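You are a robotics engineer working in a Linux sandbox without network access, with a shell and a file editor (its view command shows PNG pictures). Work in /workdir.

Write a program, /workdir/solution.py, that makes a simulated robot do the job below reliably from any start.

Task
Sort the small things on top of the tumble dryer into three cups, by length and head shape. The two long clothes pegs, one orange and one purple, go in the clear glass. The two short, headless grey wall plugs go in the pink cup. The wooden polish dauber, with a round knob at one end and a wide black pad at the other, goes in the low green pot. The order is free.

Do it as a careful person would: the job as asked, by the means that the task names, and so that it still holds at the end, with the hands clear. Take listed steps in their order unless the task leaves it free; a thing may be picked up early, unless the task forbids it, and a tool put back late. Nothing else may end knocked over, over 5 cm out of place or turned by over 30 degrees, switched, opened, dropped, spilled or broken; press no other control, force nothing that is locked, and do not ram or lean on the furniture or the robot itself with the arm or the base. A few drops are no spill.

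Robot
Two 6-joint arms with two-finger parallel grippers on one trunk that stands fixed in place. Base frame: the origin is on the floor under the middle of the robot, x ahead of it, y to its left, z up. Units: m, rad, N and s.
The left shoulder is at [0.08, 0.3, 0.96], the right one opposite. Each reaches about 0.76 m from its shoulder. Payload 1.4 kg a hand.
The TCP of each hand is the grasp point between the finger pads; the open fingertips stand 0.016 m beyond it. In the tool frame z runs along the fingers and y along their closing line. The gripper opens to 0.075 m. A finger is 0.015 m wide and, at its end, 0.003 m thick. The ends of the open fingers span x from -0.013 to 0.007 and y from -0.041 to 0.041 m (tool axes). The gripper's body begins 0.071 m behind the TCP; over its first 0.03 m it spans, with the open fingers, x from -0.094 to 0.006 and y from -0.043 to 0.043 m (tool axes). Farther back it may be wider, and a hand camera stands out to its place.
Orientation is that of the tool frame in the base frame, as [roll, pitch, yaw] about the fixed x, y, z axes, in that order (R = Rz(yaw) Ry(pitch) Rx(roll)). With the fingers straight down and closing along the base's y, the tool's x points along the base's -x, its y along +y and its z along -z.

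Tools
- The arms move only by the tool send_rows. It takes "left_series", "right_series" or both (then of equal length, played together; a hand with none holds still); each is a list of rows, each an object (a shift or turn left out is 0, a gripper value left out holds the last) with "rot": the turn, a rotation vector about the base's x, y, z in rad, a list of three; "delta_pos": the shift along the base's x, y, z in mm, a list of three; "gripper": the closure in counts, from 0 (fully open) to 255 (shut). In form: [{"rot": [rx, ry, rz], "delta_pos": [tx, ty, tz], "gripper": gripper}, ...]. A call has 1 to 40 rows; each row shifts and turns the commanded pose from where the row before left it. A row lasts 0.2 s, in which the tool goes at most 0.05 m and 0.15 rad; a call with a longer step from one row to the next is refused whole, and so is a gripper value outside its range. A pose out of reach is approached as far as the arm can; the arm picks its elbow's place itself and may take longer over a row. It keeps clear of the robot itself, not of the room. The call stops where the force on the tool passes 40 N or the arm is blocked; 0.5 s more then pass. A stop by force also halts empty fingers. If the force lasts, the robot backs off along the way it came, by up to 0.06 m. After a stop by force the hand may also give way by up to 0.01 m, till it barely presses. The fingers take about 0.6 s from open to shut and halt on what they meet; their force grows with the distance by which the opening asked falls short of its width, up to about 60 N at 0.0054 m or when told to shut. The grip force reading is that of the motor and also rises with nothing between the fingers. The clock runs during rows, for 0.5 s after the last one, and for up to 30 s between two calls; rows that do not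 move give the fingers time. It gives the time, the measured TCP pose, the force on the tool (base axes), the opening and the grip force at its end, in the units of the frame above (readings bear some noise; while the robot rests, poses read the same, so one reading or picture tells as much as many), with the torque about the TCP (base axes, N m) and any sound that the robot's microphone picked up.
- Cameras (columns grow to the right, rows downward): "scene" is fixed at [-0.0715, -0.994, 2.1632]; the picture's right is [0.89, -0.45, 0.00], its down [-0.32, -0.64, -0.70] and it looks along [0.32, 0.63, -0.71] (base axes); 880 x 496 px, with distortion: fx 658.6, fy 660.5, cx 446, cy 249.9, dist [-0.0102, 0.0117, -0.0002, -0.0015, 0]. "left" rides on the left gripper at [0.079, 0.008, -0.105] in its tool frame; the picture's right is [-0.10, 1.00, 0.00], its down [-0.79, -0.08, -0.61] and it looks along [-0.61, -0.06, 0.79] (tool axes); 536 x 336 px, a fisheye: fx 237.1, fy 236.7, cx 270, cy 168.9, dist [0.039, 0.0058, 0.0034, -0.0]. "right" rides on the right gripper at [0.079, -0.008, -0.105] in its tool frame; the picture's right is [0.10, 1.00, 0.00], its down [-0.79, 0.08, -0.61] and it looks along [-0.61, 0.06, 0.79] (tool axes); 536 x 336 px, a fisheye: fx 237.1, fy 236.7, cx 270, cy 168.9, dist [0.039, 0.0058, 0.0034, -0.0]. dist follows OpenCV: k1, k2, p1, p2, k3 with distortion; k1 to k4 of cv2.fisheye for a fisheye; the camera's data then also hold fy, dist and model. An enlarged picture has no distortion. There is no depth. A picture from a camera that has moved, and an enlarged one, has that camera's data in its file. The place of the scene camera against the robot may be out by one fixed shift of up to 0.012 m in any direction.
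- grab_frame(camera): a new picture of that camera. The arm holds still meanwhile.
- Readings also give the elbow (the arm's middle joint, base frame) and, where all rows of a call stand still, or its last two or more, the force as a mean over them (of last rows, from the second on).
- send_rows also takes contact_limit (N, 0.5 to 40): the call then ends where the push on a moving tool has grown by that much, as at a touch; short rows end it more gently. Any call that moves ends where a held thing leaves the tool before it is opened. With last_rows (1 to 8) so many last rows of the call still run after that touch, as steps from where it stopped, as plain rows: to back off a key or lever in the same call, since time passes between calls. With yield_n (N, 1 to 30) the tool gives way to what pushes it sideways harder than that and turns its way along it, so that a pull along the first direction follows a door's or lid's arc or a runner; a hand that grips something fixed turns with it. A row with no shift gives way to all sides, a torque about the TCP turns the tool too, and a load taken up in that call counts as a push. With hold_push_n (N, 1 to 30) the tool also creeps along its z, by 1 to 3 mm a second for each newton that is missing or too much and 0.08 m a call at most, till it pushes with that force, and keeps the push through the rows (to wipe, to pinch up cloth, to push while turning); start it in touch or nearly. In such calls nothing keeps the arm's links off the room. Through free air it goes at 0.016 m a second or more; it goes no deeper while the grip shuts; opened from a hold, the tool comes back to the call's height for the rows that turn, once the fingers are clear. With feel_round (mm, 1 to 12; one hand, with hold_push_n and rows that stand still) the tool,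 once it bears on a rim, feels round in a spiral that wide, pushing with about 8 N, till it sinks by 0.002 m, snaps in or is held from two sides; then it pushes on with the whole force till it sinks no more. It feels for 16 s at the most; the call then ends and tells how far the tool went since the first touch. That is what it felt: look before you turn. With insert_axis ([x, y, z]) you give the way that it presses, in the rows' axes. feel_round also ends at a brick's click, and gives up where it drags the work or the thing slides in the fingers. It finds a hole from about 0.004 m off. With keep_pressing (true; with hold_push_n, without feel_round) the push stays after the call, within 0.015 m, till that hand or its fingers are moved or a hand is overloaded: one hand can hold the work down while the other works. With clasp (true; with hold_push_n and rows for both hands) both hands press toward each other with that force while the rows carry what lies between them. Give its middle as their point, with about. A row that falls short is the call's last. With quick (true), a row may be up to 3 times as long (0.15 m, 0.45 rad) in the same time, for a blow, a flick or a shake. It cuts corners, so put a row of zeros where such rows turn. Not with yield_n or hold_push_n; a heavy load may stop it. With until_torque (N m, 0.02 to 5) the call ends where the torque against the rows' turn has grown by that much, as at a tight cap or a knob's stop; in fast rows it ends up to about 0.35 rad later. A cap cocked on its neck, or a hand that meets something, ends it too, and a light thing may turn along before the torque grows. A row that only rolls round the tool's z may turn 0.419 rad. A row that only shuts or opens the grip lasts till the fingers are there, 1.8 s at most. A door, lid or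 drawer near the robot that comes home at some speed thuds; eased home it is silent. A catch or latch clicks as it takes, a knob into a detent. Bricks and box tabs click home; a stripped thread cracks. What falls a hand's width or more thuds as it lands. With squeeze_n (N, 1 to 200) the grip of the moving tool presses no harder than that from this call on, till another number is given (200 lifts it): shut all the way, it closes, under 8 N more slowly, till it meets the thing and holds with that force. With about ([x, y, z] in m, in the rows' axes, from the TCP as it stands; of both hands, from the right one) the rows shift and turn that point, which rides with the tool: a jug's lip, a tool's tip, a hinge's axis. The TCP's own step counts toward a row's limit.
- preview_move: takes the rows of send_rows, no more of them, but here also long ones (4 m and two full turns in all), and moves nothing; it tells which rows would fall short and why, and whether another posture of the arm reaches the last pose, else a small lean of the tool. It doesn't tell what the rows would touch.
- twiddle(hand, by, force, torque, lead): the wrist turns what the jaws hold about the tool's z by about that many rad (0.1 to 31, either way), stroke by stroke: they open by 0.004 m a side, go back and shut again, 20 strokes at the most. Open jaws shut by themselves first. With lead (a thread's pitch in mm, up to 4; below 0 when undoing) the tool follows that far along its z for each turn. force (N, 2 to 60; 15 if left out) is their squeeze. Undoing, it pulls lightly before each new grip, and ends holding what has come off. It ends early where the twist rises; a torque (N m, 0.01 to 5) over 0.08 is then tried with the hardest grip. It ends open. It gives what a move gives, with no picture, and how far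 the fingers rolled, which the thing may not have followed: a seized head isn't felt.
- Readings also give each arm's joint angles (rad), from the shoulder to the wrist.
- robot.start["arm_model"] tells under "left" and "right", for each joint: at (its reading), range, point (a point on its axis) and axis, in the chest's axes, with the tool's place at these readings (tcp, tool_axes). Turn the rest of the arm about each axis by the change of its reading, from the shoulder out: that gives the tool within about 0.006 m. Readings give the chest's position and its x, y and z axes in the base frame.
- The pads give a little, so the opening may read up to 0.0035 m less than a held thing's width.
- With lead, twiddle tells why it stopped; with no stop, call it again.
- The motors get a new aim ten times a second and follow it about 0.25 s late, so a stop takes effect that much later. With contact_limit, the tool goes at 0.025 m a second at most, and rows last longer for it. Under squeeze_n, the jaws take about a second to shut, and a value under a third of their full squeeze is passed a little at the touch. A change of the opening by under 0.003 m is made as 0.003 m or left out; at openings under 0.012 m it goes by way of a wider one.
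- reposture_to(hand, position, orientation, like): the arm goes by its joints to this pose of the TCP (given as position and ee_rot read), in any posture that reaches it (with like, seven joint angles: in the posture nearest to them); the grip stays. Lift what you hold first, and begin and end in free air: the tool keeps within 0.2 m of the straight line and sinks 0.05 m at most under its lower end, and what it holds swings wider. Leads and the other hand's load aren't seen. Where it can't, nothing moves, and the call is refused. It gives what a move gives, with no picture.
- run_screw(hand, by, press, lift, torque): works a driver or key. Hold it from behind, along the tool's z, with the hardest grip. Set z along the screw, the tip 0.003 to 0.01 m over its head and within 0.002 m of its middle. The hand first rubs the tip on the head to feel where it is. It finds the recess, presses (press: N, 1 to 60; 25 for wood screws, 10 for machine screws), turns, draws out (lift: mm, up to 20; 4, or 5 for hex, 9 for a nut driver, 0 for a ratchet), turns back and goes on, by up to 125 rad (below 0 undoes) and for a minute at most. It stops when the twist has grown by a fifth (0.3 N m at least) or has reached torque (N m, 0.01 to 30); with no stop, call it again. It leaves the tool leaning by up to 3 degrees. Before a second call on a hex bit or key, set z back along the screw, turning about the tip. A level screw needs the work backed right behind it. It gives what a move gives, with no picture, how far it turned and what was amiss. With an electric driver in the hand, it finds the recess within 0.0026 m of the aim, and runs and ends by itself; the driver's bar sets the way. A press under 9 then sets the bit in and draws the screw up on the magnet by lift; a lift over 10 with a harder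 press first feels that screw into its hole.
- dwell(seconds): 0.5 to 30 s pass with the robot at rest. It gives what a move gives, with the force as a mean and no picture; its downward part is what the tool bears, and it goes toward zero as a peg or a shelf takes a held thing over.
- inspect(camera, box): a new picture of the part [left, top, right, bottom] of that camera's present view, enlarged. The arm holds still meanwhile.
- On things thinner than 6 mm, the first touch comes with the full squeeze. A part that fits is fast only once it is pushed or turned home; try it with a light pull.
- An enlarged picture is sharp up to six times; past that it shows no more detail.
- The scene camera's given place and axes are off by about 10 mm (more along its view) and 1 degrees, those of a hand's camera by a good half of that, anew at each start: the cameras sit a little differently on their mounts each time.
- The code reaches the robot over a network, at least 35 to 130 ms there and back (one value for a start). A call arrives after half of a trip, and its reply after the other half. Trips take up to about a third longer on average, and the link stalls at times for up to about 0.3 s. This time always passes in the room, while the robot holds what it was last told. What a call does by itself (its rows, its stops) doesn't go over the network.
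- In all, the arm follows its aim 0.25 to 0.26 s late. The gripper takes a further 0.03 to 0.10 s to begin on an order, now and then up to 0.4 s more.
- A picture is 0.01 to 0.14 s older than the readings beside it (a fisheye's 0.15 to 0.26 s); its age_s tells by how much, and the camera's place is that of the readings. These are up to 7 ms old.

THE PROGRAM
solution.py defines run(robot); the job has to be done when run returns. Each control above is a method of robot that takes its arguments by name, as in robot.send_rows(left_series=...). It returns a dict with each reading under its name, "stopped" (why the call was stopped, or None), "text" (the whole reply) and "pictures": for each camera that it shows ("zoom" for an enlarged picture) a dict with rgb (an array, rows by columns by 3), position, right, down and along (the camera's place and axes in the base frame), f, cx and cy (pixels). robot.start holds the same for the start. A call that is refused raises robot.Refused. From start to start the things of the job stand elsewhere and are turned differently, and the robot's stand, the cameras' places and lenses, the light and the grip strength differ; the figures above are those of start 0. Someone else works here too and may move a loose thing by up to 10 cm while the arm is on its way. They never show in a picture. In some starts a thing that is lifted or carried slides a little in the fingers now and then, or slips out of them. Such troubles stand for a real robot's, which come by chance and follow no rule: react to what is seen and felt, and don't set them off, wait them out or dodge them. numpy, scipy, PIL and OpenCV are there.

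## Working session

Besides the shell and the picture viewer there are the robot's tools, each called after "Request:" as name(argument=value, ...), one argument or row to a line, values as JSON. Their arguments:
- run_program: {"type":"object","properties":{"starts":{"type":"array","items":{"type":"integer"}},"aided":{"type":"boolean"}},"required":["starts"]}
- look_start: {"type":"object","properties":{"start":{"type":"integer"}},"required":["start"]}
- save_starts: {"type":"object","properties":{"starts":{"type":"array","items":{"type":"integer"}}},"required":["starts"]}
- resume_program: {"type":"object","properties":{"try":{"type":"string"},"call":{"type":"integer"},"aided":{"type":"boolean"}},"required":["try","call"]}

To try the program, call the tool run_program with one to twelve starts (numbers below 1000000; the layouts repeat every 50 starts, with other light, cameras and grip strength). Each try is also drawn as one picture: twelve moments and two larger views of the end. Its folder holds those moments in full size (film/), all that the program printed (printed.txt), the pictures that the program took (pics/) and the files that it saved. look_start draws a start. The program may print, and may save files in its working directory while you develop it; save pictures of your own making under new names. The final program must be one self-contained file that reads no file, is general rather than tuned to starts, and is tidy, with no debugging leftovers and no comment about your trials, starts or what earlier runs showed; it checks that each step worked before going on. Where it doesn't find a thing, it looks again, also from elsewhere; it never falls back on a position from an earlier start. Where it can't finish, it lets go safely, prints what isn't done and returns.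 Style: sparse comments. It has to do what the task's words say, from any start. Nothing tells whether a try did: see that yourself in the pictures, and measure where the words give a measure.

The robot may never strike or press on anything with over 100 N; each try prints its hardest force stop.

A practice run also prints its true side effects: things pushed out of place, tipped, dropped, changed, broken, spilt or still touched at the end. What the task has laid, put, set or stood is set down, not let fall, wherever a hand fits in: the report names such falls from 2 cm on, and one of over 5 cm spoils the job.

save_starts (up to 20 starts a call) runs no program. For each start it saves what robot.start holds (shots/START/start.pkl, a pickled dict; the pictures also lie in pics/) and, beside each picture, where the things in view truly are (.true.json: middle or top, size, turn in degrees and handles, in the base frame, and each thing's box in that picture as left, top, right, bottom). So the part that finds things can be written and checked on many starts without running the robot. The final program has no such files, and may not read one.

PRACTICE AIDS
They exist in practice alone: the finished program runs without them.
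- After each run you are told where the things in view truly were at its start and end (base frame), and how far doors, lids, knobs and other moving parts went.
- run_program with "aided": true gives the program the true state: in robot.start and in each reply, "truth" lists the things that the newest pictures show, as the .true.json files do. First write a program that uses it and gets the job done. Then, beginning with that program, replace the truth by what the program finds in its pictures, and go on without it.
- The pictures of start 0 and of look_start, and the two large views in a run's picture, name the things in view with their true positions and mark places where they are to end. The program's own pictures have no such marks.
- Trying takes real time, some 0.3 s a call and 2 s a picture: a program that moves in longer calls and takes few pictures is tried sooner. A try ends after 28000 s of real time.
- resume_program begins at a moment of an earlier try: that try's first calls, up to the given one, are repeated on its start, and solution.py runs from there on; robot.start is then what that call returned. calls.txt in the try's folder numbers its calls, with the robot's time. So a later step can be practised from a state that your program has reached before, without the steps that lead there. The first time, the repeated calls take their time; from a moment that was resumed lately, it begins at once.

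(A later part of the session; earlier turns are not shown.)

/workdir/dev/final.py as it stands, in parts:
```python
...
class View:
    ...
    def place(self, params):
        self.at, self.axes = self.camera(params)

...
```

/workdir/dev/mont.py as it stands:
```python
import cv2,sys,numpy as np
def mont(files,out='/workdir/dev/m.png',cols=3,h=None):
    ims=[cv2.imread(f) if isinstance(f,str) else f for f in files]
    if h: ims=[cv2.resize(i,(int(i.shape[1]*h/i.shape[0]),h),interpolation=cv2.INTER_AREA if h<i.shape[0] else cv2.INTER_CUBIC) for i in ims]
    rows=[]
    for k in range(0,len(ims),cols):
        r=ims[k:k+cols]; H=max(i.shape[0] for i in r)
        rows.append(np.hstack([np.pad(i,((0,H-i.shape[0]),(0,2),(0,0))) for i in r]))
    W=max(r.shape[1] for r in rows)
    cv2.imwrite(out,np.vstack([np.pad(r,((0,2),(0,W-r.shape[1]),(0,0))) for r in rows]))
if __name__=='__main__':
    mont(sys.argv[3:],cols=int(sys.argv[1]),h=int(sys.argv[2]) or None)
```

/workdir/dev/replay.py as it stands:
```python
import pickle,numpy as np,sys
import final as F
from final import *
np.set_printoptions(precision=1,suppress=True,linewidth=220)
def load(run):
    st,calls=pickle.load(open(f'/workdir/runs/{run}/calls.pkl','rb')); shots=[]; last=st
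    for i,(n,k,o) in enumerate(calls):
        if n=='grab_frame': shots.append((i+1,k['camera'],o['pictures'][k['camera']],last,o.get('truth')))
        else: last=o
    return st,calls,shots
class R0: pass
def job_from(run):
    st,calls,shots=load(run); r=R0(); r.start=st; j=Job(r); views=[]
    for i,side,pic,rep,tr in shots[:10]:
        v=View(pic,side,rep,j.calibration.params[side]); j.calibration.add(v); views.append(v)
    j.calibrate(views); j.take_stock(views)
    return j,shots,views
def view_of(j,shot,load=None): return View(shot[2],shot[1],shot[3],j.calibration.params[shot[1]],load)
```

Request:
run_program(
  starts=[4,10,30,31,15,1,5,8,21,22],
  aided=true,
)

```text
start 4: the program ran to its end; ended at 686 s after 370 calls; force stops 0; side effects: none; picture: runs/008_start4/film.png
truly, at the start (base frame, m): grey wall plug middle [0.526, 0.127, 0.854], turned -109.0 degrees; dose cup top [0.622, 0.163, 0.854], turned 118.0 degrees; grey wall plug middle [0.521, 0.159, 0.854], turned 92.0 degrees; orange clothes peg middle [0.52, -0.015, 0.855], turned -141.0 degrees; tooth glass top [0.617, -0.077, 0.862], turned 82.0 degrees; purple clothes peg middle [0.466, -0.185, 0.855], turned 83.0 degrees; polish dauber middle [0.701, 0.013, 0.892], turned 83.0 degrees; travel pot top [0.802, 0.177, 0.854], turned -94.0 degrees; purple clothes peg jaw middle [0.475, -0.188, 0.855], turned to -0.0 degrees (shut 0.0, open 20.0); tumble dryer water tank middle [0.468, 0.248, 0.768], slid to 0.0 (shut 0.0, open 0.2); tumble dryer start button middle [0.394, -0.195, 0.76], slid to -0.0 (shut 0.0, open 0.002); tumble dryer power button middle [0.394, -0.09, 0.76], slid to -0.0 (shut 0.0, open 0.002); tumble dryer program dial middle [0.386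, 0.065, 0.776], turned to -0.0 degrees (shut 0.0, open 315.0); pink dosing cup middle [0.622, 0.163, 0.88], turned 118.0 degrees; tooth glass middle [0.617, -0.077, 0.896], turned 82.0 degrees; orange clothes peg jaw middle [0.515, -0.006, 0.855], turned to -0.0 degrees (shut 0.0, open 20.0)
truly, at the end (base frame, m): grey wall plug middle [0.618, 0.164, 0.866], turned -141.0 degrees; dose cup top [0.622, 0.163, 0.854], turned 118.0 degrees; orange clothes peg middle [0.62, -0.079, 0.887], turned -155.0 degrees; tooth glass top [0.617, -0.077, 0.862], turned 82.0 degrees; purple clothes peg middle [0.62, -0.083, 0.899], turned -165.0 degrees; polish dauber middle [0.809, 0.175, 0.896], turned 94.0 degrees; travel pot top [0.803, 0.177, 0.854], turned -94.0 degrees; tumble dryer water tank middle [0.468, 0.248, 0.768], slid to 0.0 (shut 0.0, open 0.2); tumble dryer start button middle [0.394, -0.195, 0.76], slid to -0.0 (shut 0.0, open 0.002)
truly, parts that move: purple clothes peg jaw turns from 0 (shut) to 20 (open) degrees: -0 at the start, -0 to -0 on the way, -0 at the end; tumble dryer water tank slides from 0 (shut) to 200 (open) mm: 0 at the start, 0 to 0 on the way, 0 at the end; tumble dryer start button slides from 0 (shut) to 2 (open) mm: -0 at the start, -0 to -0 on the way, -0 at the end; tumble dryer power button slides from 0 (shut) to 2 (open) mm: -0 at the start, -0 to -0 on the way, -0 at the end; tumble dryer program dial turns from 0 (shut) to 315 (open) degrees: -0 at the start, -0 to -0 on the way, -0 at the end; orange clothes peg jaw turns from 0 (shut) to 20 (open) degrees: -0 at the start, -0 to -0 on the way, -0 at the end; detergent cupboard light button slides from 0 (shut) to 2 (open) mm: -0 at the start, -0 to -0 on the way, -0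 at the end; spin dryer lid turns from 0 (shut) to 100 (open) degrees: -0 at the start, -0 to -0 on the way, -0 at the end
Looking again: the fingers missed the plug
Looking again: the plug is not to be seen
Looking again: the plug is not to be seen
Looking again: the fingers missed the plug
Looking again: the plug is not to be seen
Not done: the plug for the pink cup is still on the top

start 10: the program ran to its end; ended at 320 s after 168 calls; force stops 0; side effects: none; picture: runs/008_start10/film.png
truly, at the start (base frame, m): grey wall plug middle [0.541, 0.183, 0.854], turned -168.0 degrees; dose cup top [0.744, 0.254, 0.854], turned 57.0 degrees; grey wall plug middle [0.474, 0.145, 0.854], turned -81.0 degrees; orange clothes peg middle [0.459, 0.017, 0.855], turned -33.0 degrees; tooth glass top [0.659, -0.041, 0.862], turned 42.0 degrees; purple clothes peg middle [0.521, -0.195, 0.855], turned 99.0 degrees; polish dauber middle [0.651, 0.078, 0.892], turned 62.0 degrees; travel pot top [0.768, 0.027, 0.854], turned 33.0 degrees; tumble dryer start button middle [0.394, -0.245, 0.76], slid to -0.0 (shut 0.0, open 0.002); tumble dryer water tank middle [0.468, 0.198, 0.768], slid to 0.0 (shut 0.0, open 0.2); purple clothes peg jaw middle [0.531, -0.195, 0.855], turned to -0.0 degrees (shut 0.0, open 20.0); tumble dryer power button middle [0.394, -0.14, 0.76], slid to -0.0 (shut 0.0, open 0.002); orange clothes peg jaw middle [0.452, 0.01, 0.855], turned to -0.0 degrees (shut 0.0, open 20.0); tumble dryer program dial middle [0.386, 0.015, 0.776], turned to -0.0 degrees (shut 0.0, open 315.0); pink dosing cup middle [0.744, 0.254, 0.88], turned 57.0 degrees; tooth glass middle [0.659, -0.041, 0.896], turned 42.0 degrees
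truly, at the end (base frame, m): dose cup top [0.743, 0.256, 0.854], turned 57.0 degrees; orange clothes peg middle [0.672, -0.034, 0.897], turned -146.0 degrees; tooth glass top [0.659, -0.041, 0.862], turned 42.0 degrees; purple clothes peg middle [0.662, -0.042, 0.897], turned -145.0 degrees; polish dauber middle [0.773, 0.023, 0.896], turned 64.0 degrees; travel pot top [0.768, 0.027, 0.854], turned 33.0 degrees; tumble dryer start button middle [0.394, -0.245, 0.76], slid to -0.0 (shut 0.0, open 0.002)
truly, parts that move: tumble dryer start button slides from 0 (shut) to 2 (open) mm: -0 at the start, -0 to -0 on the way, -0 at the end; tumble dryer water tank slides from 0 (shut) to 200 (open) mm: 0 at the start, 0 to 0 on the way, 0 at the end; purple clothes peg jaw turns from 0 (shut) to 20 (open) degrees: -0 at the start, -0 to -0 on the way, -0 at the end; tumble dryer power button slides from 0 (shut) to 2 (open) mm: -0 at the start, -0 to -0 on the way, -0 at the end; orange clothes peg jaw turns from 0 (shut) to 20 (open) degrees: -0 at the start, -0 to -0 on the way, -0 at the end; tumble dryer program dial turns from 0 (shut) to 315 (open) degrees: -0 at the start, -0 to -0 on the way, -0 at the end; spin dryer lid turns from 0 (shut) to 100 (open) degrees: -0 at the start, -0 to -0 on the way, -0 at the end

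start 30: the program ran to its end; ended at 305 s after 172 calls; force stops 0; side effects: none; picture: runs/008_start30/film.png
truly, at the start (base frame, m): grey wall plug middle [0.507, 0.074, 0.854], turned 63.0 degrees; dose cup top [0.767, 0.117, 0.854], turned 88.0 degrees; grey wall plug middle [0.675, 0.18, 0.854], turned -106.0 degrees; orange clothes peg middle [0.482, -0.056, 0.855], turned 106.0 degrees; tooth glass top [0.711, -0.214, 0.862], turned 172.0 degrees; purple clothes peg middle [0.547, -0.19, 0.855], turned 169.0 degrees; polish dauber middle [0.685, 0.022, 0.892], turned -171.0 degrees; travel pot top [0.768, -0.048, 0.854], turned 107.0 degrees; tumble dryer start button middle [0.394, -0.245, 0.76], slid to -0.0 (shut 0.0, open 0.002); tumble dryer water tank middle [0.468, 0.198, 0.768], slid to 0.0 (shut 0.0, open 0.2); purple clothes peg jaw middle [0.55, -0.181, 0.855], turned to -0.0 degrees (shut 0.0, open 20.0); tumble dryer power button middle [0.394, -0.14, 0.76], slid to -0.0 (shut 0.0, open 0.002); orange clothes peg jaw middle [0.492, -0.055, 0.855], turned to -0.0 degrees (shut 0.0, open 20.0); tumble dryer program dial middle [0.386, 0.015, 0.776], turned to -0.0 degrees (shut 0.0, open 315.0); tooth glass middle [0.711, -0.214, 0.896], turned 172.0 degrees; pink dosing cup middle [0.767, 0.117, 0.88], turned 88.0 degrees
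truly, at the end (base frame, m): orange clothes peg middle [0.718, -0.22, 0.895], turned 159.0 degrees; tooth glass top [0.708, -0.215, 0.862], turned 173.0 degrees; purple clothes peg middle [0.706, -0.209, 0.895], turned -154.0 degrees; polish dauber middle [0.774, -0.047, 0.896], turned -179.0 degrees; travel pot top [0.77, -0.048, 0.854], turned 107.0 degrees; tumble dryer start button middle [0.394, -0.245, 0.76], slid to -0.0 (shut 0.0, open 0.002)
truly, parts that move: tumble dryer start button slides from 0 (shut) to 2 (open) mm: -0 at the start, -0 to -0 on the way, -0 at the end; tumble dryer water tank slides from 0 (shut) to 200 (open) mm: 0 at the start, 0 to 0 on the way, 0 at the end; purple clothes peg jaw turns from 0 (shut) to 20 (open) degrees: -0 at the start, -0 to -0 on the way, -0 at the end; tumble dryer power button slides from 0 (shut) to 2 (open) mm: -0 at the start, -0 to -0 on the way, -0 at the end; orange clothes peg jaw turns from 0 (shut) to 20 (open) degrees: -0 at the start, -0 to -0 on the way, -0 at the end; tumble dryer program dial turns from 0 (shut) to 315 (open) degrees: -0 at the start, -0 to -0 on the way, -0 at the end

start 31: the program ran to its end; ended at 516 s after 275 calls; force stops 0; side effects: none; picture: runs/008_start31/film.png
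truly, at the start (base frame, m): grey wall plug middle [0.567, 0.157, 0.854], turned -51.0 degrees; dose cup top [0.633, 0.252, 0.854], turned -77.0 degrees; grey wall plug middle [0.442, 0.182, 0.854], turned 65.0 degrees; orange clothes peg middle [0.472, -0.077, 0.855], turned 31.0 degrees; tooth glass top [0.638, -0.155, 0.862], turned -116.0 degrees; purple clothes peg middle [0.511, -0.198, 0.855], turned -4.0 degrees; polish dauber middle [0.704, 0.127, 0.892], turned -160.0 degrees; travel pot top [0.776, 0.158, 0.854], turned 176.0 degrees; tumble dryer water tank middle [0.468, 0.248, 0.768], slid to 0.0 (shut 0.0, open 0.2); purple clothes peg jaw middle [0.509, -0.208, 0.855], turned to -0.0 degrees (shut 0.0, open 20.0); tumble dryer start button middle [0.394, -0.195, 0.76], slid to -0.0 (shut 0.0, open 0.002); orange clothes peg jaw middle [0.476, -0.086, 0.855], turned to -0.0 degrees (shut 0.0, open 20.0); pink dosing cup middle [0.633, 0.252, 0.88], turned -77.0 degrees; tumble dryer power button middle [0.394, -0.09, 0.76], slid to -0.0 (shut 0.0, open 0.002); tumble dryer program dial middle [0.386, 0.065, 0.776], turned to -0.0 degrees (shut 0.0, open 315.0); tooth glass middle [0.638, -0.155, 0.896], turned -116.0 degrees
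truly, at the end (base frame, m): grey wall plug middle [0.639, 0.253, 0.866], turned 87.0 degrees; orange clothes peg middle [0.64, -0.157, 0.886], turned 28.0 degrees; tooth glass top [0.638, -0.155, 0.862], turned -116.0 degrees; purple clothes peg middle [0.633, -0.155, 0.895], turned 170.0 degrees; polish dauber middle [0.782, 0.15, 0.896], turned -151.0 degrees; travel pot top [0.778, 0.156, 0.854], turned 177.0 degrees; tumble dryer water tank middle [0.468, 0.248, 0.768], slid to 0.0 (shut 0.0, open 0.2); tumble dryer start button middle [0.394, -0.195, 0.76], slid to -0.0 (shut 0.0, open 0.002)
truly, parts that move: tumble dryer water tank slides from 0 (shut) to 200 (open) mm: 0 at the start, 0 to 0 on the way, 0 at the end; purple clothes peg jaw turns from 0 (shut) to 20 (open) degrees: -0 at the start, -0 to 20 on the way, -0 at the end; tumble dryer start button slides from 0 (shut) to 2 (open) mm: -0 at the start, -0 to -0 on the way, -0 at the end; orange clothes peg jaw turns from 0 (shut) to 20 (open) degrees: -0 at the start, -0 to 12.7 on the way, -0 at the end; tumble dryer power button slides from 0 (shut) to 2 (open) mm: -0 at the start, -0 to -0 on the way, -0 at the end; tumble dryer program dial turns from 0 (shut) to 315 (open) degrees: -0 at the start, -0 to -0 on the way, -0 at the end
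Looking again: the fingers missed the dauber
Looking again: the glass does not stay in its place

start 15: the program ran to its end; ended at 1699 s after 965 calls; force stops 6, the hardest at 40 N; side effects: none; picture: runs/008_start15/film.png
truly, at the start (base frame, m): grey wall plug middle [0.478, 0.142, 0.854], turned -37.0 degrees; dose cup top [0.746, 0.219, 0.854], turned 57.0 degrees; grey wall plug middle [0.566, 0.262, 0.854], turned -63.0 degrees; orange clothes peg middle [0.431, -0.079, 0.855], turned -113.0 degrees; tooth glass top [0.628, -0.24, 0.862], turned 86.0 degrees; purple clothes peg middle [0.448, -0.252, 0.855], turned -53.0 degrees; polish dauber middle [0.582, 0.098, 0.892], turned 144.0 degrees; travel pot top [0.748, 0.004, 0.854], turned 21.0 degrees; purple clothes peg jaw middle [0.439, -0.257, 0.855], turned to -0.0 degrees (shut 0.0, open 20.0); tumble dryer start button middle [0.344, -0.245, 0.76], slid to -0.0 (shut 0.0, open 0.002); tumble dryer water tank middle [0.418, 0.198, 0.768], slid to 0.0 (shut 0.0, open 0.2); tumble dryer power button middle [0.344, -0.14, 0.76], slid to -0.0 (shut 0.0, open 0.002); orange clothes peg jaw middle [0.422, -0.074, 0.855], turned to -0.0 degrees (shut 0.0, open 20.0); tooth glass middle [0.628, -0.24, 0.896], turned 86.0 degrees; tumble dryer program dial middle [0.336, 0.015, 0.776], turned to -0.0 degrees (shut 0.0, open 315.0); pink dosing cup middle [0.746, 0.219, 0.88], turned 57.0 degrees
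truly, at the end (base frame, m): grey wall plug middle [0.749, 0.215, 0.858], turned -93.0 degrees; dose cup top [0.746, 0.218, 0.854], turned 56.0 degrees; grey wall plug middle [0.566, 0.262, 0.854], turned -63.0 degrees; tooth glass top [0.628, -0.24, 0.862], turned 86.0 degrees; purple clothes peg middle [0.629, -0.245, 0.899], turned -174.0 degrees; polish dauber middle [0.746, 0.002, 0.896], turned 144.0 degrees; travel pot top [0.75, 0.003, 0.854], turned 21.0 degrees; tumble dryer start button middle [0.344, -0.245, 0.76], slid to -0.0 (shut 0.0, open 0.002); tumble dryer water tank middle [0.418, 0.198, 0.768], slid to 0.0 (shut 0.0, open 0.2)
truly, parts that move: purple clothes peg jaw turns from 0 (shut) to 20 (open) degrees: -0 at the start, -0 to -0 on the way, -0 at the end; tumble dryer start button slides from 0 (shut) to 2 (open) mm: -0 at the start, -0 to -0 on the way, -0 at the end; tumble dryer water tank slides from 0 (shut) to 200 (open) mm: 0 at the start, 0 to 0 on the way, 0 at the end; tumble dryer power button slides from 0 (shut) to 2 (open) mm: -0 at the start, -0 to -0 on the way, -0 at the end; orange clothes peg jaw turns from 0 (shut) to 20 (open) degrees: -0 at the start, -0 to -0 on the way, -0 at the end; tumble dryer program dial turns from 0 (shut) to 315 (open) degrees: -0 at the start, -0 to -0 on the way, -0 at the end; tumble dryer door turns from 0 (shut) to 130 (open) degrees: 0 at the start, 0 to 0 on the way, 0 at the end; spin dryer lid turns from 0 (shut) to 100 (open) degrees: -0 at the start, -0 to -0 on the way, -0 at the end
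Looking again: stopped in row 1 (left hand): the force on the tool passed its limit at 40 N (the readings are from after the stop); the commanded pose is now the measured one
Looking again: stopped in row 2 (left hand): the force on the tool passed its limit at 40 N (the readings are from after the stop); the commanded pose is now the measured one
Looking again: stopped in row 7 (left hand): the force on the tool passed its limit at 40 N (the readings are from after the stop); the commanded pose is now the measured one
Looking again: the fingers missed the plug
Looking again: the plug does not stay in its place
Looking again: stopped in row 3 (left hand): the force on the tool passed its limit at 40 N (the readings are from after the stop); the commanded pose is now the measured one
Looking again: stopped in row 7 (left hand): the force on the tool passed its limit at 40 N (the readings are from after the stop); the commanded pose is now the measured one
Looking again: the plug does not stay in its place
Looking again: stopped in row 21 (left hand): the force on the tool passed its limit at 40 N (the readings are from after the stop); the commanded pose is now the measured one
Looking again: the plug does not stay in its place
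Looking again: the plug is not to be seen
Looking again: the plug does not stay in its place
Not done: the plug for the pink cup is still on the top

start 1: the program ran to its end; ended at 339 s after 189 calls; force stops 0; side effects: none; picture: runs/008_start1/film.png
truly, at the start (base frame, m): grey wall plug middle [0.522, 0.197, 0.854], turned 7.0 degrees; grey wall plug middle [0.317, 0.153, 0.854], turned 177.0 degrees; orange clothes peg middle [0.53, -0.169, 0.855], turned 63.0 degrees; tooth glass top [0.661, -0.023, 0.862], turned 175.0 degrees; purple clothes peg middle [0.466, -0.194, 0.855], turned 62.0 degrees; polish dauber middle [0.528, 0.006, 0.892], turned 141.0 degrees; travel pot top [0.561, 0.085, 0.854], turned 166.0 degrees; purple clothes peg jaw middle [0.473, -0.2, 0.855], turned to -0.0 degrees (shut 0.0, open 20.0); tumble dryer water tank middle [0.368, 0.198, 0.768], slid to 0.0 (shut 0.0, open 0.2); tumble dryer start button middle [0.294, -0.245, 0.76], slid to -0.0 (shut 0.0, open 0.002); orange clothes peg jaw middle [0.537, -0.175, 0.855], turned to -0.0 degrees (shut 0.0, open 20.0); pink dosing cup middle [0.594, 0.193, 0.88], turned -32.0 degrees; tumble dryer power button middle [0.294, -0.14, 0.76], slid to -0.0 (shut 0.0, open 0.002); green travel pot middle [0.561, 0.085, 0.868], turned 166.0 degrees; tumble dryer program dial middle [0.286, 0.015, 0.776], turned to -0.0 degrees (shut 0.0, open 315.0); salt block middle [0.724, -0.19, 0.88], turned -88.0 degrees
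truly, at the end (base frame, m): grey wall plug middle [0.596, 0.192, 0.866], turned -101.0 degrees; tooth glass top [0.661, -0.023, 0.862], turned 175.0 degrees; purple clothes peg middle [0.665, -0.032, 0.896], turned -161.0 degrees; polish dauber middle [0.559, 0.085, 0.896], turned 150.0 degrees; travel pot top [0.561, 0.085, 0.854], turned 165.0 degrees; tumble dryer start button middle [0.294, -0.245, 0.76], slid to -0.0 (shut 0.0, open 0.002); tumble dryer water tank middle [0.368, 0.198, 0.768], slid to 0.0 (shut 0.0, open 0.2)
truly, parts that move: purple clothes peg jaw turns from 0 (shut) to 20 (open) degrees: -0 at the start, -0 to -0 on the way, -0 at the end; tumble dryer water tank slides from 0 (shut) to 200 (open) mm: 0 at the start, 0 to 0 on the way, 0 at the end; tumble dryer start button slides from 0 (shut) to 2 (open) mm: -0 at the start, -0 to -0 on the way, -0 at the end; orange clothes peg jaw turns from 0 (shut) to 20 (open) degrees: -0 at the start, -0 to -0 on the way, -0 at the end; tumble dryer power button slides from 0 (shut) to 2 (open) mm: -0 at the start, -0 to -0 on the way, -0 at the end; tumble dryer program dial turns from 0 (shut) to 315 (open) degrees: -0 at the start, -0 to -0 on the way, -0 at the end; dehumidifier dial turns from 0 (shut) to 180 (open) degrees: 0 at the start, 0 to 0 on the way, 0 at the end

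start 5: the program ran to its end; ended at 250 s after 149 calls; force stops 0; side effects: none; picture: runs/008_start5/film.png
truly, at the start (base frame, m): grey wall plug middle [0.448, 0.121, 0.854], turned 81.0 degrees; dose cup top [0.538, 0.21, 0.854], turned 137.0 degrees; grey wall plug middle [0.409, 0.238, 0.854], turned 71.0 degrees; orange clothes peg middle [0.401, -0.154, 0.855], turned 174.0 degrees; tooth glass top [0.439, -0.251, 0.862], turned 150.0 degrees; purple clothes peg middle [0.459, -0.093, 0.855], turned 59.0 degrees; polish dauber middle [0.481, 0.016, 0.892], turned -42.0 degrees; travel pot top [0.581, -0.104, 0.854], turned 155.0 degrees; tooth glass middle [0.439, -0.251, 0.896], turned 150.0 degrees; tumble dryer water tank middle [0.418, 0.198, 0.768], slid to 0.0 (shut 0.0, open 0.2); pink dosing cup middle [0.538, 0.21, 0.88], turned 137.0 degrees; orange clothes peg jaw middle [0.404, -0.145, 0.855], turned to -0.0 degrees (shut 0.0, open 20.0); purple clothes peg jaw middle [0.466, -0.1, 0.855], turned to -0.0 degrees (shut 0.0, open 20.0); green travel pot middle [0.581, -0.104, 0.868], turned 155.0 degrees; salt block middle [0.735, -0.24, 0.88], turned -88.0 degrees; tumble dryer program dial middle [0.336, 0.015, 0.776], turned to -0.0 degrees (shut 0.0, open 315.0)
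truly, at the end (base frame, m): dose cup top [0.538, 0.21, 0.854], turned 136.0 degrees; tooth glass top [0.439, -0.251, 0.862], turned 150.0 degrees; purple clothes peg middle [0.438, -0.246, 0.899], turned 11.0 degrees; polish dauber middle [0.582, -0.104, 0.896], turned -57.0 degrees; travel pot top [0.581, -0.104, 0.854], turned 155.0 degrees; purple clothes peg jaw middle [0.438, -0.256, 0.898], turned to -0.0 degrees (shut 0.0, open 20.0); tooth glass middle [0.439, -0.251, 0.896], turned 150.0 degrees; orange clothes peg jaw middle [0.441, -0.246, 0.888], turned to -0.0 degrees (shut 0.0, open 20.0); tumble dryer start button middle [0.344, -0.245, 0.76], slid to -0.0 (shut 0.0, open 0.002); pink dosing cup middle [0.538, 0.21, 0.88], turned 136.0 degrees; tumble dryer water tank middle [0.418, 0.198, 0.768], slid to 0.0 (shut 0.0, open 0.2)
truly, parts that move: tumble dryer water tank slides from 0 (shut) to 200 (open) mm: 0 at the start, 0 to 0 on the way, 0 at the end; orange clothes peg jaw turns from 0 (shut) to 20 (open) degrees: -0 at the start, -0 to -0 on the way, -0 at the end; purple clothes peg jaw turns from 0 (shut) to 20 (open) degrees: -0 at the start, -0 to 20 on the way, -0 at the end; tumble dryer program dial turns from 0 (shut) to 315 (open) degrees: -0 at the start, -0 to -0 on the way, -0 at the end; tumble dryer power button slides from 0 (shut) to 2 (open) mm: -0 at the start, -0 to -0 on the way, -0 at the end; tumble dryer start button slides from 0 (shut) to 2 (open) mm: -0 at the start, -0 to -0 on the way, -0 at the end

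start 8: the program ran to its end; ended at 289 s after 158 calls; force stops 0; side effects: none; picture: runs/008_start8/film.png
truly, at the start (base frame, m): grey wall plug middle [0.435, 0.167, 0.854], turned -69.0 degrees; dose cup top [0.531, 0.261, 0.854], turned 168.0 degrees; grey wall plug middle [0.411, 0.292, 0.854], turned 118.0 degrees; orange clothes peg middle [0.399, -0.069, 0.855], turned 1.0 degrees; tooth glass top [0.597, -0.185, 0.862], turned -113.0 degrees; purple clothes peg middle [0.503, -0.172, 0.855], turned -104.0 degrees; polish dauber middle [0.513, 0.159, 0.892], turned -134.0 degrees; travel pot top [0.642, 0.047, 0.854], turned -180.0 degrees; tumble dryer water tank middle [0.418, 0.248, 0.768], slid to 0.0 (shut 0.0, open 0.2); pink dosing cup middle [0.531, 0.261, 0.88], turned 168.0 degrees; purple clothes peg jaw middle [0.494, -0.168, 0.855], turned to -0.0 degrees (shut 0.0, open 20.0); tumble dryer start button middle [0.344, -0.195, 0.76], slid to -0.0 (shut 0.0, open 0.002); orange clothes peg jaw middle [0.397, -0.079, 0.855], turned to -0.0 degrees (shut 0.0, open 20.0); tooth glass middle [0.597, -0.185, 0.896], turned -113.0 degrees; tumble dryer power button middle [0.344, -0.09, 0.76], slid to -0.0 (shut 0.0, open 0.002); tumble dryer program dial middle [0.336, 0.065, 0.776], turned to -0.0 degrees (shut 0.0, open 315.0)
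truly, at the end (base frame, m): dose cup top [0.531, 0.261, 0.854], turned 168.0 degrees; orange clothes peg middle [0.6, -0.188, 0.887], turned -168.0 degrees; tooth glass top [0.597, -0.185, 0.862], turned -113.0 degrees; purple clothes peg middle [0.599, -0.187, 0.9], turned -154.0 degrees; polish dauber middle [0.639, 0.049, 0.896], turned -139.0 degrees; travel pot top [0.642, 0.047, 0.854], turned -180.0 degrees; pink dosing cup middle [0.531, 0.261, 0.88], turned 168.0 degrees; tumble dryer water tank middle [0.418, 0.248, 0.768], slid to 0.0 (shut 0.0, open 0.2); tumble dryer start button middle [0.344, -0.195, 0.76], slid to -0.0 (shut 0.0, open 0.002)
truly, parts that move: tumble dryer water tank slides from 0 (shut) to 200 (open) mm: 0 at the start, 0 to 0 on the way, 0 at the end; purple clothes peg jaw turns from 0 (shut) to 20 (open) degrees: -0 at the start, -0 to -0 on the way, -0 at the end; tumble dryer start button slides from 0 (shut) to 2 (open) mm: -0 at the start, -0 to -0 on the way, -0 at the end; orange clothes peg jaw turns from 0 (shut) to 20 (open) degrees: -0 at the start, -0 to -0 on the way, -0 at the end; tumble dryer power button slides from 0 (shut) to 2 (open) mm: -0 at the start, -0 to -0 on the way, -0 at the end; tumble dryer program dial turns from 0 (shut) to 315 (open) degrees: -0 at the start, -0 to -0 on the way, -0 at the end; tumble dryer door turns from 0 (shut) to 130 (open) degrees: 0 at the start, 0 to 0 on the way, 0 at the end

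start 21: the program ran to its end; ended at 734 s after 399 calls; force stops 2, the hardest at 40 N; side effects: none; picture: runs/008_start21/film.png
truly, at the start (base frame, m): grey wall plug middle [0.375, 0.125, 0.854], turned 75.0 degrees; dose cup top [0.577, 0.187, 0.854], turned -66.0 degrees; grey wall plug middle [0.455, 0.023, 0.854], turned -1.0 degrees; orange clothes peg middle [0.464, -0.171, 0.855], turned -173.0 degrees; tooth glass top [0.579, -0.229, 0.862], turned 105.0 degrees; purple clothes peg middle [0.505, -0.115, 0.855], turned -144.0 degrees; polish dauber middle [0.626, -0.052, 0.892], turned 50.0 degrees; travel pot top [0.703, 0.079, 0.854], turned 76.0 degrees; tumble dryer start button middle [0.344, -0.245, 0.76], slid to -0.0 (shut 0.0, open 0.002); tumble dryer water tank middle [0.418, 0.198, 0.768], slid to 0.0 (shut 0.0, open 0.2); orange clothes peg jaw middle [0.464, -0.161, 0.855], turned to -0.0 degrees (shut 0.0, open 20.0); tooth glass middle [0.579, -0.229, 0.896], turned 105.0 degrees; tumble dryer power button middle [0.344, -0.14, 0.76], slid to -0.0 (shut 0.0, open 0.002); pink dosing cup middle [0.577, 0.187, 0.88], turned -66.0 degrees; purple clothes peg jaw middle [0.501, -0.106, 0.855], turned to -0.0 degrees (shut 0.0, open 20.0); tumble dryer program dial middle [0.336, 0.015, 0.776], turned to -0.0 degrees (shut 0.0, open 315.0)
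truly, at the end (base frame, m): dose cup top [0.567, 0.189, 0.854], turned -65.0 degrees; tooth glass top [0.579, -0.229, 0.862], turned 105.0 degrees; purple clothes peg middle [0.505, -0.115, 0.855], turned -144.0 degrees; polish dauber middle [0.675, 0.086, 0.896], turned 71.0 degrees; travel pot top [0.681, 0.087, 0.854], turned 80.0 degrees; tumble dryer start button middle [0.344, -0.245, 0.76], slid to -0.0 (shut 0.0, open 0.002); tooth glass middle [0.579, -0.229, 0.896], turned 105.0 degrees; tumble dryer water tank middle [0.418, 0.198, 0.768], slid to 0.0 (shut 0.0, open 0.2)
truly, parts that move: tumble dryer start button slides from 0 (shut) to 2 (open) mm: -0 at the start, -0 to -0 on the way, -0 at the end; tumble dryer water tank slides from 0 (shut) to 200 (open) mm: 0 at the start, 0 to 0 on the way, 0 at the end; orange clothes peg jaw turns from 0 (shut) to 20 (open) degrees: -0 at the start, -0 to -0 on the way, -0 at the end; tumble dryer power button slides from 0 (shut) to 2 (open) mm: -0 at the start, -0 to -0 on the way, -0 at the end; purple clothes peg jaw turns from 0 (shut) to 20 (open) degrees: -0 at the start, -0 to -0 on the way, -0 at the end; tumble dryer program dial turns from 0 (shut) to 315 (open) degrees: -0 at the start, -0 to -0 on the way, -0 at the end
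Looking again: the purple peg does not stay in its place
Looking again: the purple peg does not stay in its place
Looking again: the purple peg does not stay in its place
Looking again: stopped in row 7 (right hand): the force on the tool passed its limit at 40 N (the readings are from after the stop); the commanded pose is now the measured one
Looking again: stopped in row 6 (right hand): the force on the tool passed its limit at 40 N (the readings are from after the stop); the commanded pose is now the measured one
Looking again: the purple peg does not stay in its place
Looking again: the purple peg does not stay in its place
Not done: the purple peg for the glass is still on the top

start 22: the program ran to its end; ended at 756 s after 397 calls; force stops 0; side effects: none; picture: runs/008_start22/film.png
truly, at the start (base frame, m): grey wall plug middle [0.548, -0.042, 0.854], turned -128.0 degrees; dose cup top [0.675, 0.102, 0.854], turned -128.0 degrees; grey wall plug middle [0.512, 0.022, 0.854], turned -141.0 degrees; orange clothes peg middle [0.525, -0.107, 0.855], turned 151.0 degrees; tooth glass top [0.672, -0.282, 0.862], turned 0.0 degrees; purple clothes peg middle [0.402, -0.152, 0.855], turned -58.0 degrees; polish dauber middle [0.63, -0.118, 0.892], turned -120.0 degrees; travel pot top [0.749, -0.107, 0.854], turned -32.0 degrees; tumble dryer start button middle [0.344, -0.295, 0.76], slid to -0.0 (shut 0.0, open 0.002); purple clothes peg jaw middle [0.393, -0.156, 0.855], turned to -0.0 degrees (shut 0.0, open 20.0); tumble dryer power button middle [0.344, -0.19, 0.76], slid to -0.0 (shut 0.0, open 0.002); tumble dryer water tank middle [0.418, 0.148, 0.768], slid to 0.0 (shut 0.0, open 0.2); orange clothes peg jaw middle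 [0.531, -0.1, 0.855], turned to -0.0 degrees (shut 0.0, open 20.0); tooth glass middle [0.672, -0.282, 0.896], turned 0.0 degrees; tumble dryer program dial middle [0.336, -0.035, 0.776], turned to -0.0 degrees (shut 0.0, open 315.0); pink dosing cup middle [0.675, 0.102, 0.88], turned -128.0 degrees
truly, at the end (base frame, m): grey wall plug middle [0.669, 0.109, 0.866], turned -98.0 degrees; orange clothes peg middle [0.699, -0.277, 0.898], turned 2.0 degrees; tooth glass top [0.681, -0.282, 0.862], turned 0.0 degrees; purple clothes peg middle [0.685, -0.281, 0.898], turned 175.0 degrees; polish dauber middle [0.746, -0.108, 0.896], turned -122.0 degrees; travel pot top [0.75, -0.106, 0.854], turned -28.0 degrees; tumble dryer start button middle [0.344, -0.295, 0.76], slid to -0.0 (shut 0.0, open 0.002)
truly, parts that move: tumble dryer start button slides from 0 (shut) to 2 (open) mm: -0 at the start, -0 to -0 on the way, -0 at the end; purple clothes peg jaw turns from 0 (shut) to 20 (open) degrees: -0 at the start, -0 to -0 on the way, -0 at the end; tumble dryer power button slides from 0 (shut) to 2 (open) mm: -0 at the start, -0 to -0 on the way, -0 at the end; tumble dryer water tank slides from 0 (shut) to 200 (open) mm: 0 at the start, 0 to 0 on the way, 0 at the end; orange clothes peg jaw turns from 0 (shut) to 20 (open) degrees: -0 at the start, -0 to 20 on the way, -0 at the end; tumble dryer program dial turns from 0 (shut) to 315 (open) degrees: -0 at the start, -0 to -0 on the way, -0 at the end; spin dryer lid turns from 0 (shut) to 100 (open) degrees: -0 at the start, -0 to -0 on the way, -0 at the end; tumble dryer door turns from 0 (shut) to 130 (open) degrees: 0 at the start, 0 to 0 on the way, 0 at the end
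Looking again: the fingers missed the plug
Looking again: the plug does not stay in its place
Looking again: the pink cup is out of reach with this grasp
Looking again: the pink cup is not to be seen
```

```bash
cd /workdir; short(){ grep -v '   line\|   grip\|inside' runs/$1/log.txt | sed 's/powder box.*salt [^|]*|//; s/  */ /g' | cut -c1-210 | head -$2; }; short 008_start21 42; echo; short 008_start15 40
```

```text
STOCK @26 glass [ 578 -228 0] | pink cup [576 185 0] | green pot [696 81 0] | dauber [626 -56 0] | orange peg [ 462 -166 7] | purple peg [ 502 -112 37] | plug [455 21 97] | plug [373 123 163]
CAL [650. 4.] [ 0.1 0.1 0.4 3. -0.9 -2.3 0.6 0.9 2.6] [ 0.1 0.3 0.3 5.6 -1.8 -2.7 -0.6 -0.9 2.6]
STOCK @26 glass [ 579 -230 0] | pink cup [577 186 0] | green pot [699 80 0] | dauber [626 -55 0] | orange peg [ 462 -167 7] | purple peg [ 501 -113 37] | plug [455 23 90] | plug [529 -12 93]
PLAN @26 dauber left tilt 55 0 cost 2.0 rel 0.8 tilt 55 z 78 foot 4
 see @30 dauber score 0.24 share 0.64 single [ 5. -5.] used [ 1.9 -2.7] 0° 
 see @32 dauber score 0.26 share 0.61 single [-3. 5.] used [0.1 2.6] 0° 
 see @39 green pot score 0.00 share 0.00 single [-16. -16.] used [0. 0.] 0° 
 see @41 green pot score 0.16 share 0.58 single [-4. 1.] used [-1.5 0.2] 0° 
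PLAN @48 orange peg right tilt -0 0.022 cost 3.5 rel 2.4 tilt 52 z 84 foot 28
 see @53 orange peg score 0.70 share 0.95 single [0. 1.] used [-0. 1.] 0° 
 see @55 orange peg score 0.00 share 0.85 single [11. 16.] used [0. 0.] 0° MOVED
FOUND @60 orange peg [ 425 -199 353]
PLAN @60 orange peg right tilt 9 0.022 cost 0.9 rel 3.0 tilt 58 z 87 foot 33
 see @62 orange peg score 0.71 share 0.95 single [-1. 0.] used [-0.9 0. ] 0° 
 see @64 orange peg score 0.69 share 0.95 single [0. 0.] used [0. 0.] 0° 
 see @71 glass score 0.42 share 0.59 single [-2. -1.] used [-1.3 -0.9] 0° 
 see @73 glass score 0.53 share 0.71 single [-3. 0.] used [-1.8 0.2] 0° 
PLAN @78 purple peg right tilt 9 0.022 cost 0.2 rel 2.6 tilt 58 z 87 foot 33
 see @81 purple peg score 0.13 share 0.43 single [ 4. 16.] used [0. 0.] 0° MOVED
FOUND @85 purple peg [ 482 -126 37]
PLAN @85 purple peg right tilt -0 0.022 cost 0.6 rel 2.0 tilt 52 z 84 foot 28
 see @87 purple peg score 0.47 share 0.94 single [16. 10.] used [0. 0.] 0° MOVED
FOUND @91 purple peg [ 500 -113 37]
PLAN @91 purple peg right tilt 9 0.022 cost 0.2 rel 2.6 tilt 58 z 87 foot 33
 see @93 purple peg score 0.15 share 0.49 single [ 7. 16.] used [0. 0.] 0° MOVED
FOUND @97 purple peg [ 501 -112 37]
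PLAN @97 purple peg right tilt 9 0.022 cost 0.2 rel 2.6 tilt 58 z 87 foot 33
 see @99 purple peg score 0.37 share 0.74 single [16. 7.] used [0. 0.] 0° MOVED
FOUND @103 purple peg [ 488 -118 37]
TROUBLE the purple peg does not stay in its place
STOCK @127 glass [ 579 -230 0] | pink cup [578 189 0] | green pot [680 90 0] | dauber None* | orange peg None* | purple peg [ 501 -111 37] | plug [453 24 88] | plug [374 125 166]
PLAN @127 plug left tilt -17 0.006 cost 0.6 rel 1.4 tilt 24 z 41 foot 10
 see @131 plug score 0.58 share 0.93 single [2. 1.] used [2. 1.] 0° 
 see @133 plug score 0.42 share 0.95 single [3. 1.] used [3. 0.9] -2° 
 see @140 pink cup score 0.48 share 0.94 single [ 4. -1.] used [ 3. -0.7] 0° 
 see @142 pink cup score 0.37 share 0.90 single [-15. 4.] used [-9.6 2.2] 0° 
PLAN @148 plug left tilt -9 -0.006 cost 0.1 rel 1.2 tilt 24 z 41 foot 13
 see @152 plug score 0.42 share 0.94 single [1. 0.] used [0.9 0. ] 0° 
 see @154 plug score 0.25 share 0.95 single [1. 1.] used [0.9 1. ] 0° 
 see @161 pink cup score 0.45 share 0.94 single [ 6. -1.] used [ 4.5 -0.5] 0° 
 see @163 pink cup score 0.39 share 0.90 single [-14. 3.] used [-9.1 1.3] 0° 
PLAN @170 purple peg right tilt 9 0.022 cost 0.2 rel 2.6 tilt 58 z 87 foot 33

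STOCK @26 glass [ 628 -241 0] | pink cup [742 221 0] | green pot [748 2 0] | dauber [583 97 0] | orange peg [426 -77 66] | purple peg [ 443 -257 127] | plug [477 143 52] | plug [564 262 27]
CAL [646. 9.] [-0.1 0.2 0.1 4.1 -0.3 4.3 0.4 0.2 -0.1] [ 0.2 0.3 -0. 0.6 -1.1 -0.1 -0.4 -0.2 3.2]
STOCK @26 glass [ 629 -241 0] | pink cup [744 221 0] | green pot [748 3 0] | dauber [583 97 0] | orange peg [426 -77 66] | purple peg [ 443 -257 127] | plug [477 143 52] | plug [564 263 25]
PLAN @26 dauber left tilt 62 0 cost 2.1 rel 1.5 tilt 69 z 79 foot 4
 see @30 dauber score 0.21 share 0.47 single [-1. 2.] used [-0.3 1.6] 0° 
 see @32 dauber score 0.18 share 0.47 single [14. -7.] used [ 4.1 -1.9] 0° 
 see @39 green pot score 0.00 share 0.00 single [-16. -16.] used [0. 0.] 0° 
 see @41 green pot score 0.15 share 0.33 single [-4. 3.] used [-0.8 1.3] 0° 
PLAN @48 orange peg right tilt -0 0.022 cost 0.2 rel 2.4 tilt 52 z 84 foot 28
 see @53 orange peg score 0.69 share 0.95 single [ 0. -1.] used [ 0. -0.9] 0° 
 see @55 orange peg score 0.69 share 0.95 single [-1. 1.] used [-1. 0.9] 0° 
 see @62 glass score 0.42 share 0.53 single [-3. -1.] used [-2. -0.9] 0° 
 see @64 glass score 0.54 share 0.76 single [-1. 0.] used [-0.6 0. ] 0° 
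PLAN @69 purple peg right tilt -17 0.022 cost 0.6 rel 1.1 tilt 41 z 80 foot 18
 see @72 purple peg score 0.69 share 0.94 single [1. 1.] used [1. 1.] 0° 
 see @74 purple peg score 0.70 share 0.95 single [0. 0.] used [0. 0.] 0° 
 see @81 glass score 0.43 share 0.57 single [1. 0.] used [ 0.7 -0. ] 0° 
 see @83 glass score 0.59 share 0.77 single [-1. -1.] used [-0.7 -1. ] 0° 
PLAN @89 plug left tilt -0 0.006 cost 0.2 rel 2.6 tilt 55 z 53 foot 25
 see @93 plug score 0.56 share 0.94 single [1. 1.] used [0.9 0.9] 0° 
 see @95 plug score 0.54 share 0.95 single [1. 0.] used [ 0.9 -0.1] 0° 
 see @102 pink cup score 0.02 share 0.21 single [16. -2.] used [0. 0.] 0° 
 see @104 pink cup score 0.16 share 0.75 single [6. 0.] used [2.3 1. ] 0° 
TROUBLE stopped in row 1 (left hand): the force on the tool passed its limit at 40 N (the readings are from after the stop); the commanded pose is now the measured one
STOCK @137 glass [ 627 -242 0] | pink cup [740 222 0] | green pot None | dauber None* | orange peg None* | purple peg None* | plug [565 264 25] | plug [420 12 97]
STOCK @159 glass [ 627 -242 0] | pink cup [740 222 0] | green pot [746 3 0] | dauber None* | orange peg None* | purple peg None* | plug [565 264 25] | plug [420 12 97]
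PLAN @159 plug left tilt -0 -0.006 cost 0.1 rel 2.6 tilt 55 z 53 foot 25
 see @163 plug score 0.51 share 0.94 single [ 2. -1.] used [ 2. -0.9] 0° 
 see @165 plug score 0.47 share 0.95 single [ 1. -1.] used [ 1. -0.8] 0° 
 see @174 pink cup score 0.21 share 0.26 single [6. 1.] used [3.8 1.6] 0° 
 see @176 pink cup score 0.17 share 0.75 single [ 7. -1.] used [2.5 0.2] 0° 
TROUBLE stopped in row 2 (left hand): the force on the tool passed its limit at 40 N (the readings are from after the stop); the commanded pose is now the measured one
TROUBLE stopped in row 7 (left hand): the force on the tool passed its limit at 40 N (the readings are from after the stop); the commanded pose is now the measured one
STOCK @207 glass [ 628 -242 0] | pink cup [739 222 0] | green pot None | dauber None* | orange peg None* | purple peg None* | plug [422 9 91] | plug [565 265 25]
STOCK @229 glass [ 628 -242 0] | pink cup [739 222 0] | green pot [748 4 0] | dauber None* | orange peg None* | purple peg None* | plug [422 9 91] | plug [565 265 25]
PLAN @229 plug left tilt -0 -0.006 cost 0.2 rel 2.6 tilt 55 z 53 foot 25
 see @233 plug score 0.55 share 0.94 single [1. 3.] used [1. 2.7] 5° 
 see @235 plug score 0.27 share 0.95 single [ 7. -7.] used [ 7.1 -5.8] 11° 
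TROUBLE the fingers missed the plug
STOCK @263 glass [ 628 -242 0] | pink cup [738 223 0] | green pot None | dauber None* | orange peg None* | purple peg None* | plug [462 66 92] | plug [565 264 22]
```

```bash
cd /workdir/dev; cat > ev.py <<'E'
"""True movements of things between calls, with the hand's place."""
import pickle,sys,numpy as np
np.set_printoptions(precision=0,suppress=True)
KEYS=('grey wall plug','orange clothes peg','purple clothes peg','polish dauber','dose cup','travel pot','tooth glass','salt block')
def things(o):
    T={}
    for t in o.get('truth') or []:
        n={'pink dosing cup':'dose cup','green travel pot':'travel pot'}.get(t['name'],t['name'])
        if n in KEYS:
            p=np.array(t.get('centre',t.get('top')))*1000
            if n in ('dose cup','travel pot','tooth glass'): p[2]=0
            if not any(np.linalg.norm(p-q)<1.5 for q,_ in T.get(n,[])): T.setdefault(n,[]).append((p,t.get('tilt',0)))
    return T
if __name__=='__main__':
  st,calls=pickle.load(open(f'/workdir/runs/{sys.argv[1]}/calls.pkl','rb'))
  a,b=int(sys.argv[2]),int(sys.argv[3])
  for i,(n,k,o) in enumerate(calls):
    if a<=i+1<=b:
        T=things(o); s=''
        if n=='send_rows':
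            side='left' if 'left_series' in k else 'right'; s='%s%2d %s F%s w%.1f %s'%(side[0],len(k[side+'_series']),np.array(o[side+'_position'])*1000,np.array(o[side+'_force']),o[side+'_width']*1000,(o['stopped'] or '')[:40])
        print(i+1,s or 'pic',*[(w,*['%s t%d'%x for x in T[m]]) for w in sys.argv[4:] for m in T if w in m])
E
python ev.py 008_start21 36 58 dauber pot orange | tr -d "'"; python ev.py 008_start15 100 113 plug dose | tr -d "'"; python - <<'E'
from mont import mont
import glob
from replay import load
ims=[]
for run,idx in (('008_start21',(30,32,41,81,87,93,142,163)),('008_start15',(32,104,163,235))):
    sh={s[0]:s for s in load(run)[2]}
    ims+=[sh[i][2]['rgb'][...,::-1] for i in idx]
mont(ims,cols=3)
E
```

```text
36 l 8 [618. -58. 968.] F[-2.  2. -2.] w24.5  (dauber, [624. -52. 920.] t1) (pot, [703.  79.   0.] t0) (orange, [ 464. -171.  855.] t0)
37 l 7 [ 615.  -56. 1065.] F[-9.  5. -5.] w24.5  (dauber, [ 621.  -50. 1016.] t3) (pot, [703.  79.   0.] t0) (orange, [ 464. -171.  855.] t0)
38 l 7 [ 687.   78. 1055.] F[ 9. -5.  3.] w24.5  (dauber, [ 694.   80. 1007.] t4) (pot, [703.  79.   0.] t0) (orange, [ 464. -171.  855.] t0)
39 pic (dauber, [ 694.   80. 1007.] t4) (pot, [703.  79.   0.] t0) (orange, [ 464. -171.  855.] t0)
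40 l 8 [688.  77. 984.] F[11. -4.  2.] w24.5  (dauber, [693.  82. 937.] t1) (pot, [703.  79.   0.] t0) (orange, [ 464. -171.  855.] t0)
41 pic (dauber, [693.  82. 936.] t1) (pot, [703.  79.   0.] t0) (orange, [ 464. -171.  855.] t0)
42 l 2 [685.  78. 985.] F[ 4. -1.  0.] w24.5  (dauber, [691.  83. 938.] t1) (pot, [703.  79.   0.] t0) (orange, [ 464. -171.  855.] t0)
43 l 2 [687.  76. 992.] F[13. -6.  3.] w24.5  (dauber, [694.  82. 945.] t1) (pot, [703.  79.   0.] t0) (orange, [ 464. -171.  855.] t0)
44 l 3 [685.  78. 987.] F[-8.  4. -3.] w24.5  (dauber, [692.  83. 942.] t0) (pot, [703.  79.   0.] t0) (orange, [ 464. -171.  855.] t0)
45 l 5 [686.  77. 949.] F[ 7. -4.  1.] w24.5  (dauber, [686.  84. 903.] t12) (pot, [681.  87.   0.] t0) (orange, [ 464. -171.  855.] t0)
46 l 3 [686.  77. 945.] F[ 2. -0. -0.] w24.5  (dauber, [686.  84. 899.] t11) (pot, [681.  87.   0.] t0) (orange, [ 464. -171.  855.] t0)
47 l 1 [687.  76. 946.] F[ 3. -1. -0.] w50.5  (dauber, [675.  86. 896.] t0) (pot, [681.  87.   0.] t0) (orange, [ 464. -171.  855.] t0)
48 l 5 [ 687.   76. 1000.] F[-9.  3. -2.] w50.5  (dauber, [675.  86. 896.] t0) (pot, [681.  87.   0.] t0) (orange, [ 464. -171.  855.] t0)
49 l 3 [ 688.   77. 1020.] F[-9.  3. -2.] w50.5  (dauber, [675.  86. 896.] t0) (pot, [681.  87.   0.] t0) (orange, [ 464. -171.  855.] t0)
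50 l19 [ 282.  505. 1053.] F[3. 1. 2.] w50.5  (dauber, [675.  86. 896.] t0) (pot, [681.  87.   0.] t0) (orange, [ 464. -171.  855.] t0)
51 r13 [ 482. -153.  989.] F[-6. -3. -3.] w0.0  (dauber, [675.  86. 896.] t0) (pot, [681.  87.   0.] t0) (orange, [ 464. -171.  855.] t0)
52 r 1 [ 481. -153.  989.] F[-2. -1. -1.] w43.9  (dauber, [675.  86. 896.] t0) (pot, [681.  87.   0.] t0) (orange, [ 464. -171.  855.] t0)
53 pic (dauber, [675.  86. 896.] t0) (pot, [681.  87.   0.] t0) (orange, [ 464. -171.  855.] t0)
54 r 8 [ 481. -154.  892.] F[8. 2. 1.] w43.9  (dauber, [675.  86. 896.] t0) (pot, [681.  87.   0.] t0) (orange, [ 425. -204.  855.] t0)
55 pic (dauber, [675.  86. 896.] t0) (pot, [681.  87.   0.] t0) (orange, [ 425. -204.  855.] t0)
56 r 7 [ 481. -155.  993.] F[-1.  0. -3.] w43.9  (dauber, [675.  86. 896.] t0) (pot, [681.  87.   0.] t0) (orange, [ 425. -204.  855.] t0)
57 r11 [ 435. -210. 1003.] F[6. 0. 3.] w43.9  (dauber, [675.  86. 896.] t0) (pot, [681.  87.   0.] t0) (orange, [ 425. -204.  855.] t0)
58 pic (dauber, [675.  86. 896.] t0) (pot, [681.  87.   0.] t0) (orange, [ 425. -204.  855.] t0)
100 l 6 [487. 143. 996.] F[ 8. -2.  1.] w7.4  (plug, [481. 141. 977.] t6, [566. 262. 854.] t0) (dose, [746. 219.   0.] t0)
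101 l15 [ 742.  218. 1040.] F[-14.   1.  -5.] w7.4  (plug, [741. 218. 979.] t58, [566. 262. 854.] t0) (dose, [746. 219.   0.] t0)
102 pic (plug, [741. 218. 979.] t58, [566. 262. 854.] t0) (dose, [746. 219.   0.] t0)
103 l 7 [741. 217. 958.] F[15. -2.  2.] w7.4  (plug, [742. 219. 932.] t54, [566. 262. 854.] t0) (dose, [746. 219.   0.] t0)
104 pic (plug, [742. 219. 931.] t54, [566. 262. 854.] t0) (dose, [746. 219.   0.] t0)
105 l 3 [745. 218. 994.] F[-13.   1.  -2.] w7.4  (plug, [740. 219. 947.] t56, [566. 262. 854.] t0) (dose, [746. 219.   0.] t0)
106 l 3 [741. 216. 956.] F[-39.   4. -10.] w7.4  (plug, [735. 219. 916.] t52, [566. 262. 854.] t0) (dose, [746. 219.   0.] t0)
107 l 4 [734. 216. 916.] F[15. -2.  0.] w7.4 stopped in row 1 (left hand): the force  (plug, [733. 219. 899.] t50, [566. 262. 854.] t0) (dose, [745. 219.   0.] t0)
108 l 8 [ 734.  217. 1030.] F[12. -1.  3.] w7.4  (plug, [ 735.  219. 1005.] t60, [566. 262. 854.] t0) (dose, [745. 219.   0.] t0)
109 l17 [ 424.  -16. 1018.] F[ 3. -3.  1.] w7.4  (plug, [432.  -2. 995.] t15, [566. 262. 854.] t0) (dose, [745. 219.   0.] t0)
110 l 8 [416.  -7. 909.] F[ 6. -7.  2.] w7.4  (plug, [422.  10. 890.] t1, [566. 262. 854.] t0) (dose, [745. 219.   0.] t0)
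111 l 7 [415.  -7. 872.] F[ 5. -4.  2.] w7.4  (plug, [421.  10. 854.] t0, [566. 262. 854.] t0) (dose, [745. 219.   0.] t0)
112 l 1 [414.  -6. 871.] F[-2.  2. -0.] w34.3  (plug, [421.  10. 854.] t0, [566. 262. 854.] t0) (dose, [745. 219.   0.] t0)
113 l 5 [415.  -7. 913.] F[-6.  5. -2.] w34.3  (plug, [421.  10. 854.] t0, [566. 262. 854.] t0) (dose, [745. 219.   0.] t0)
```

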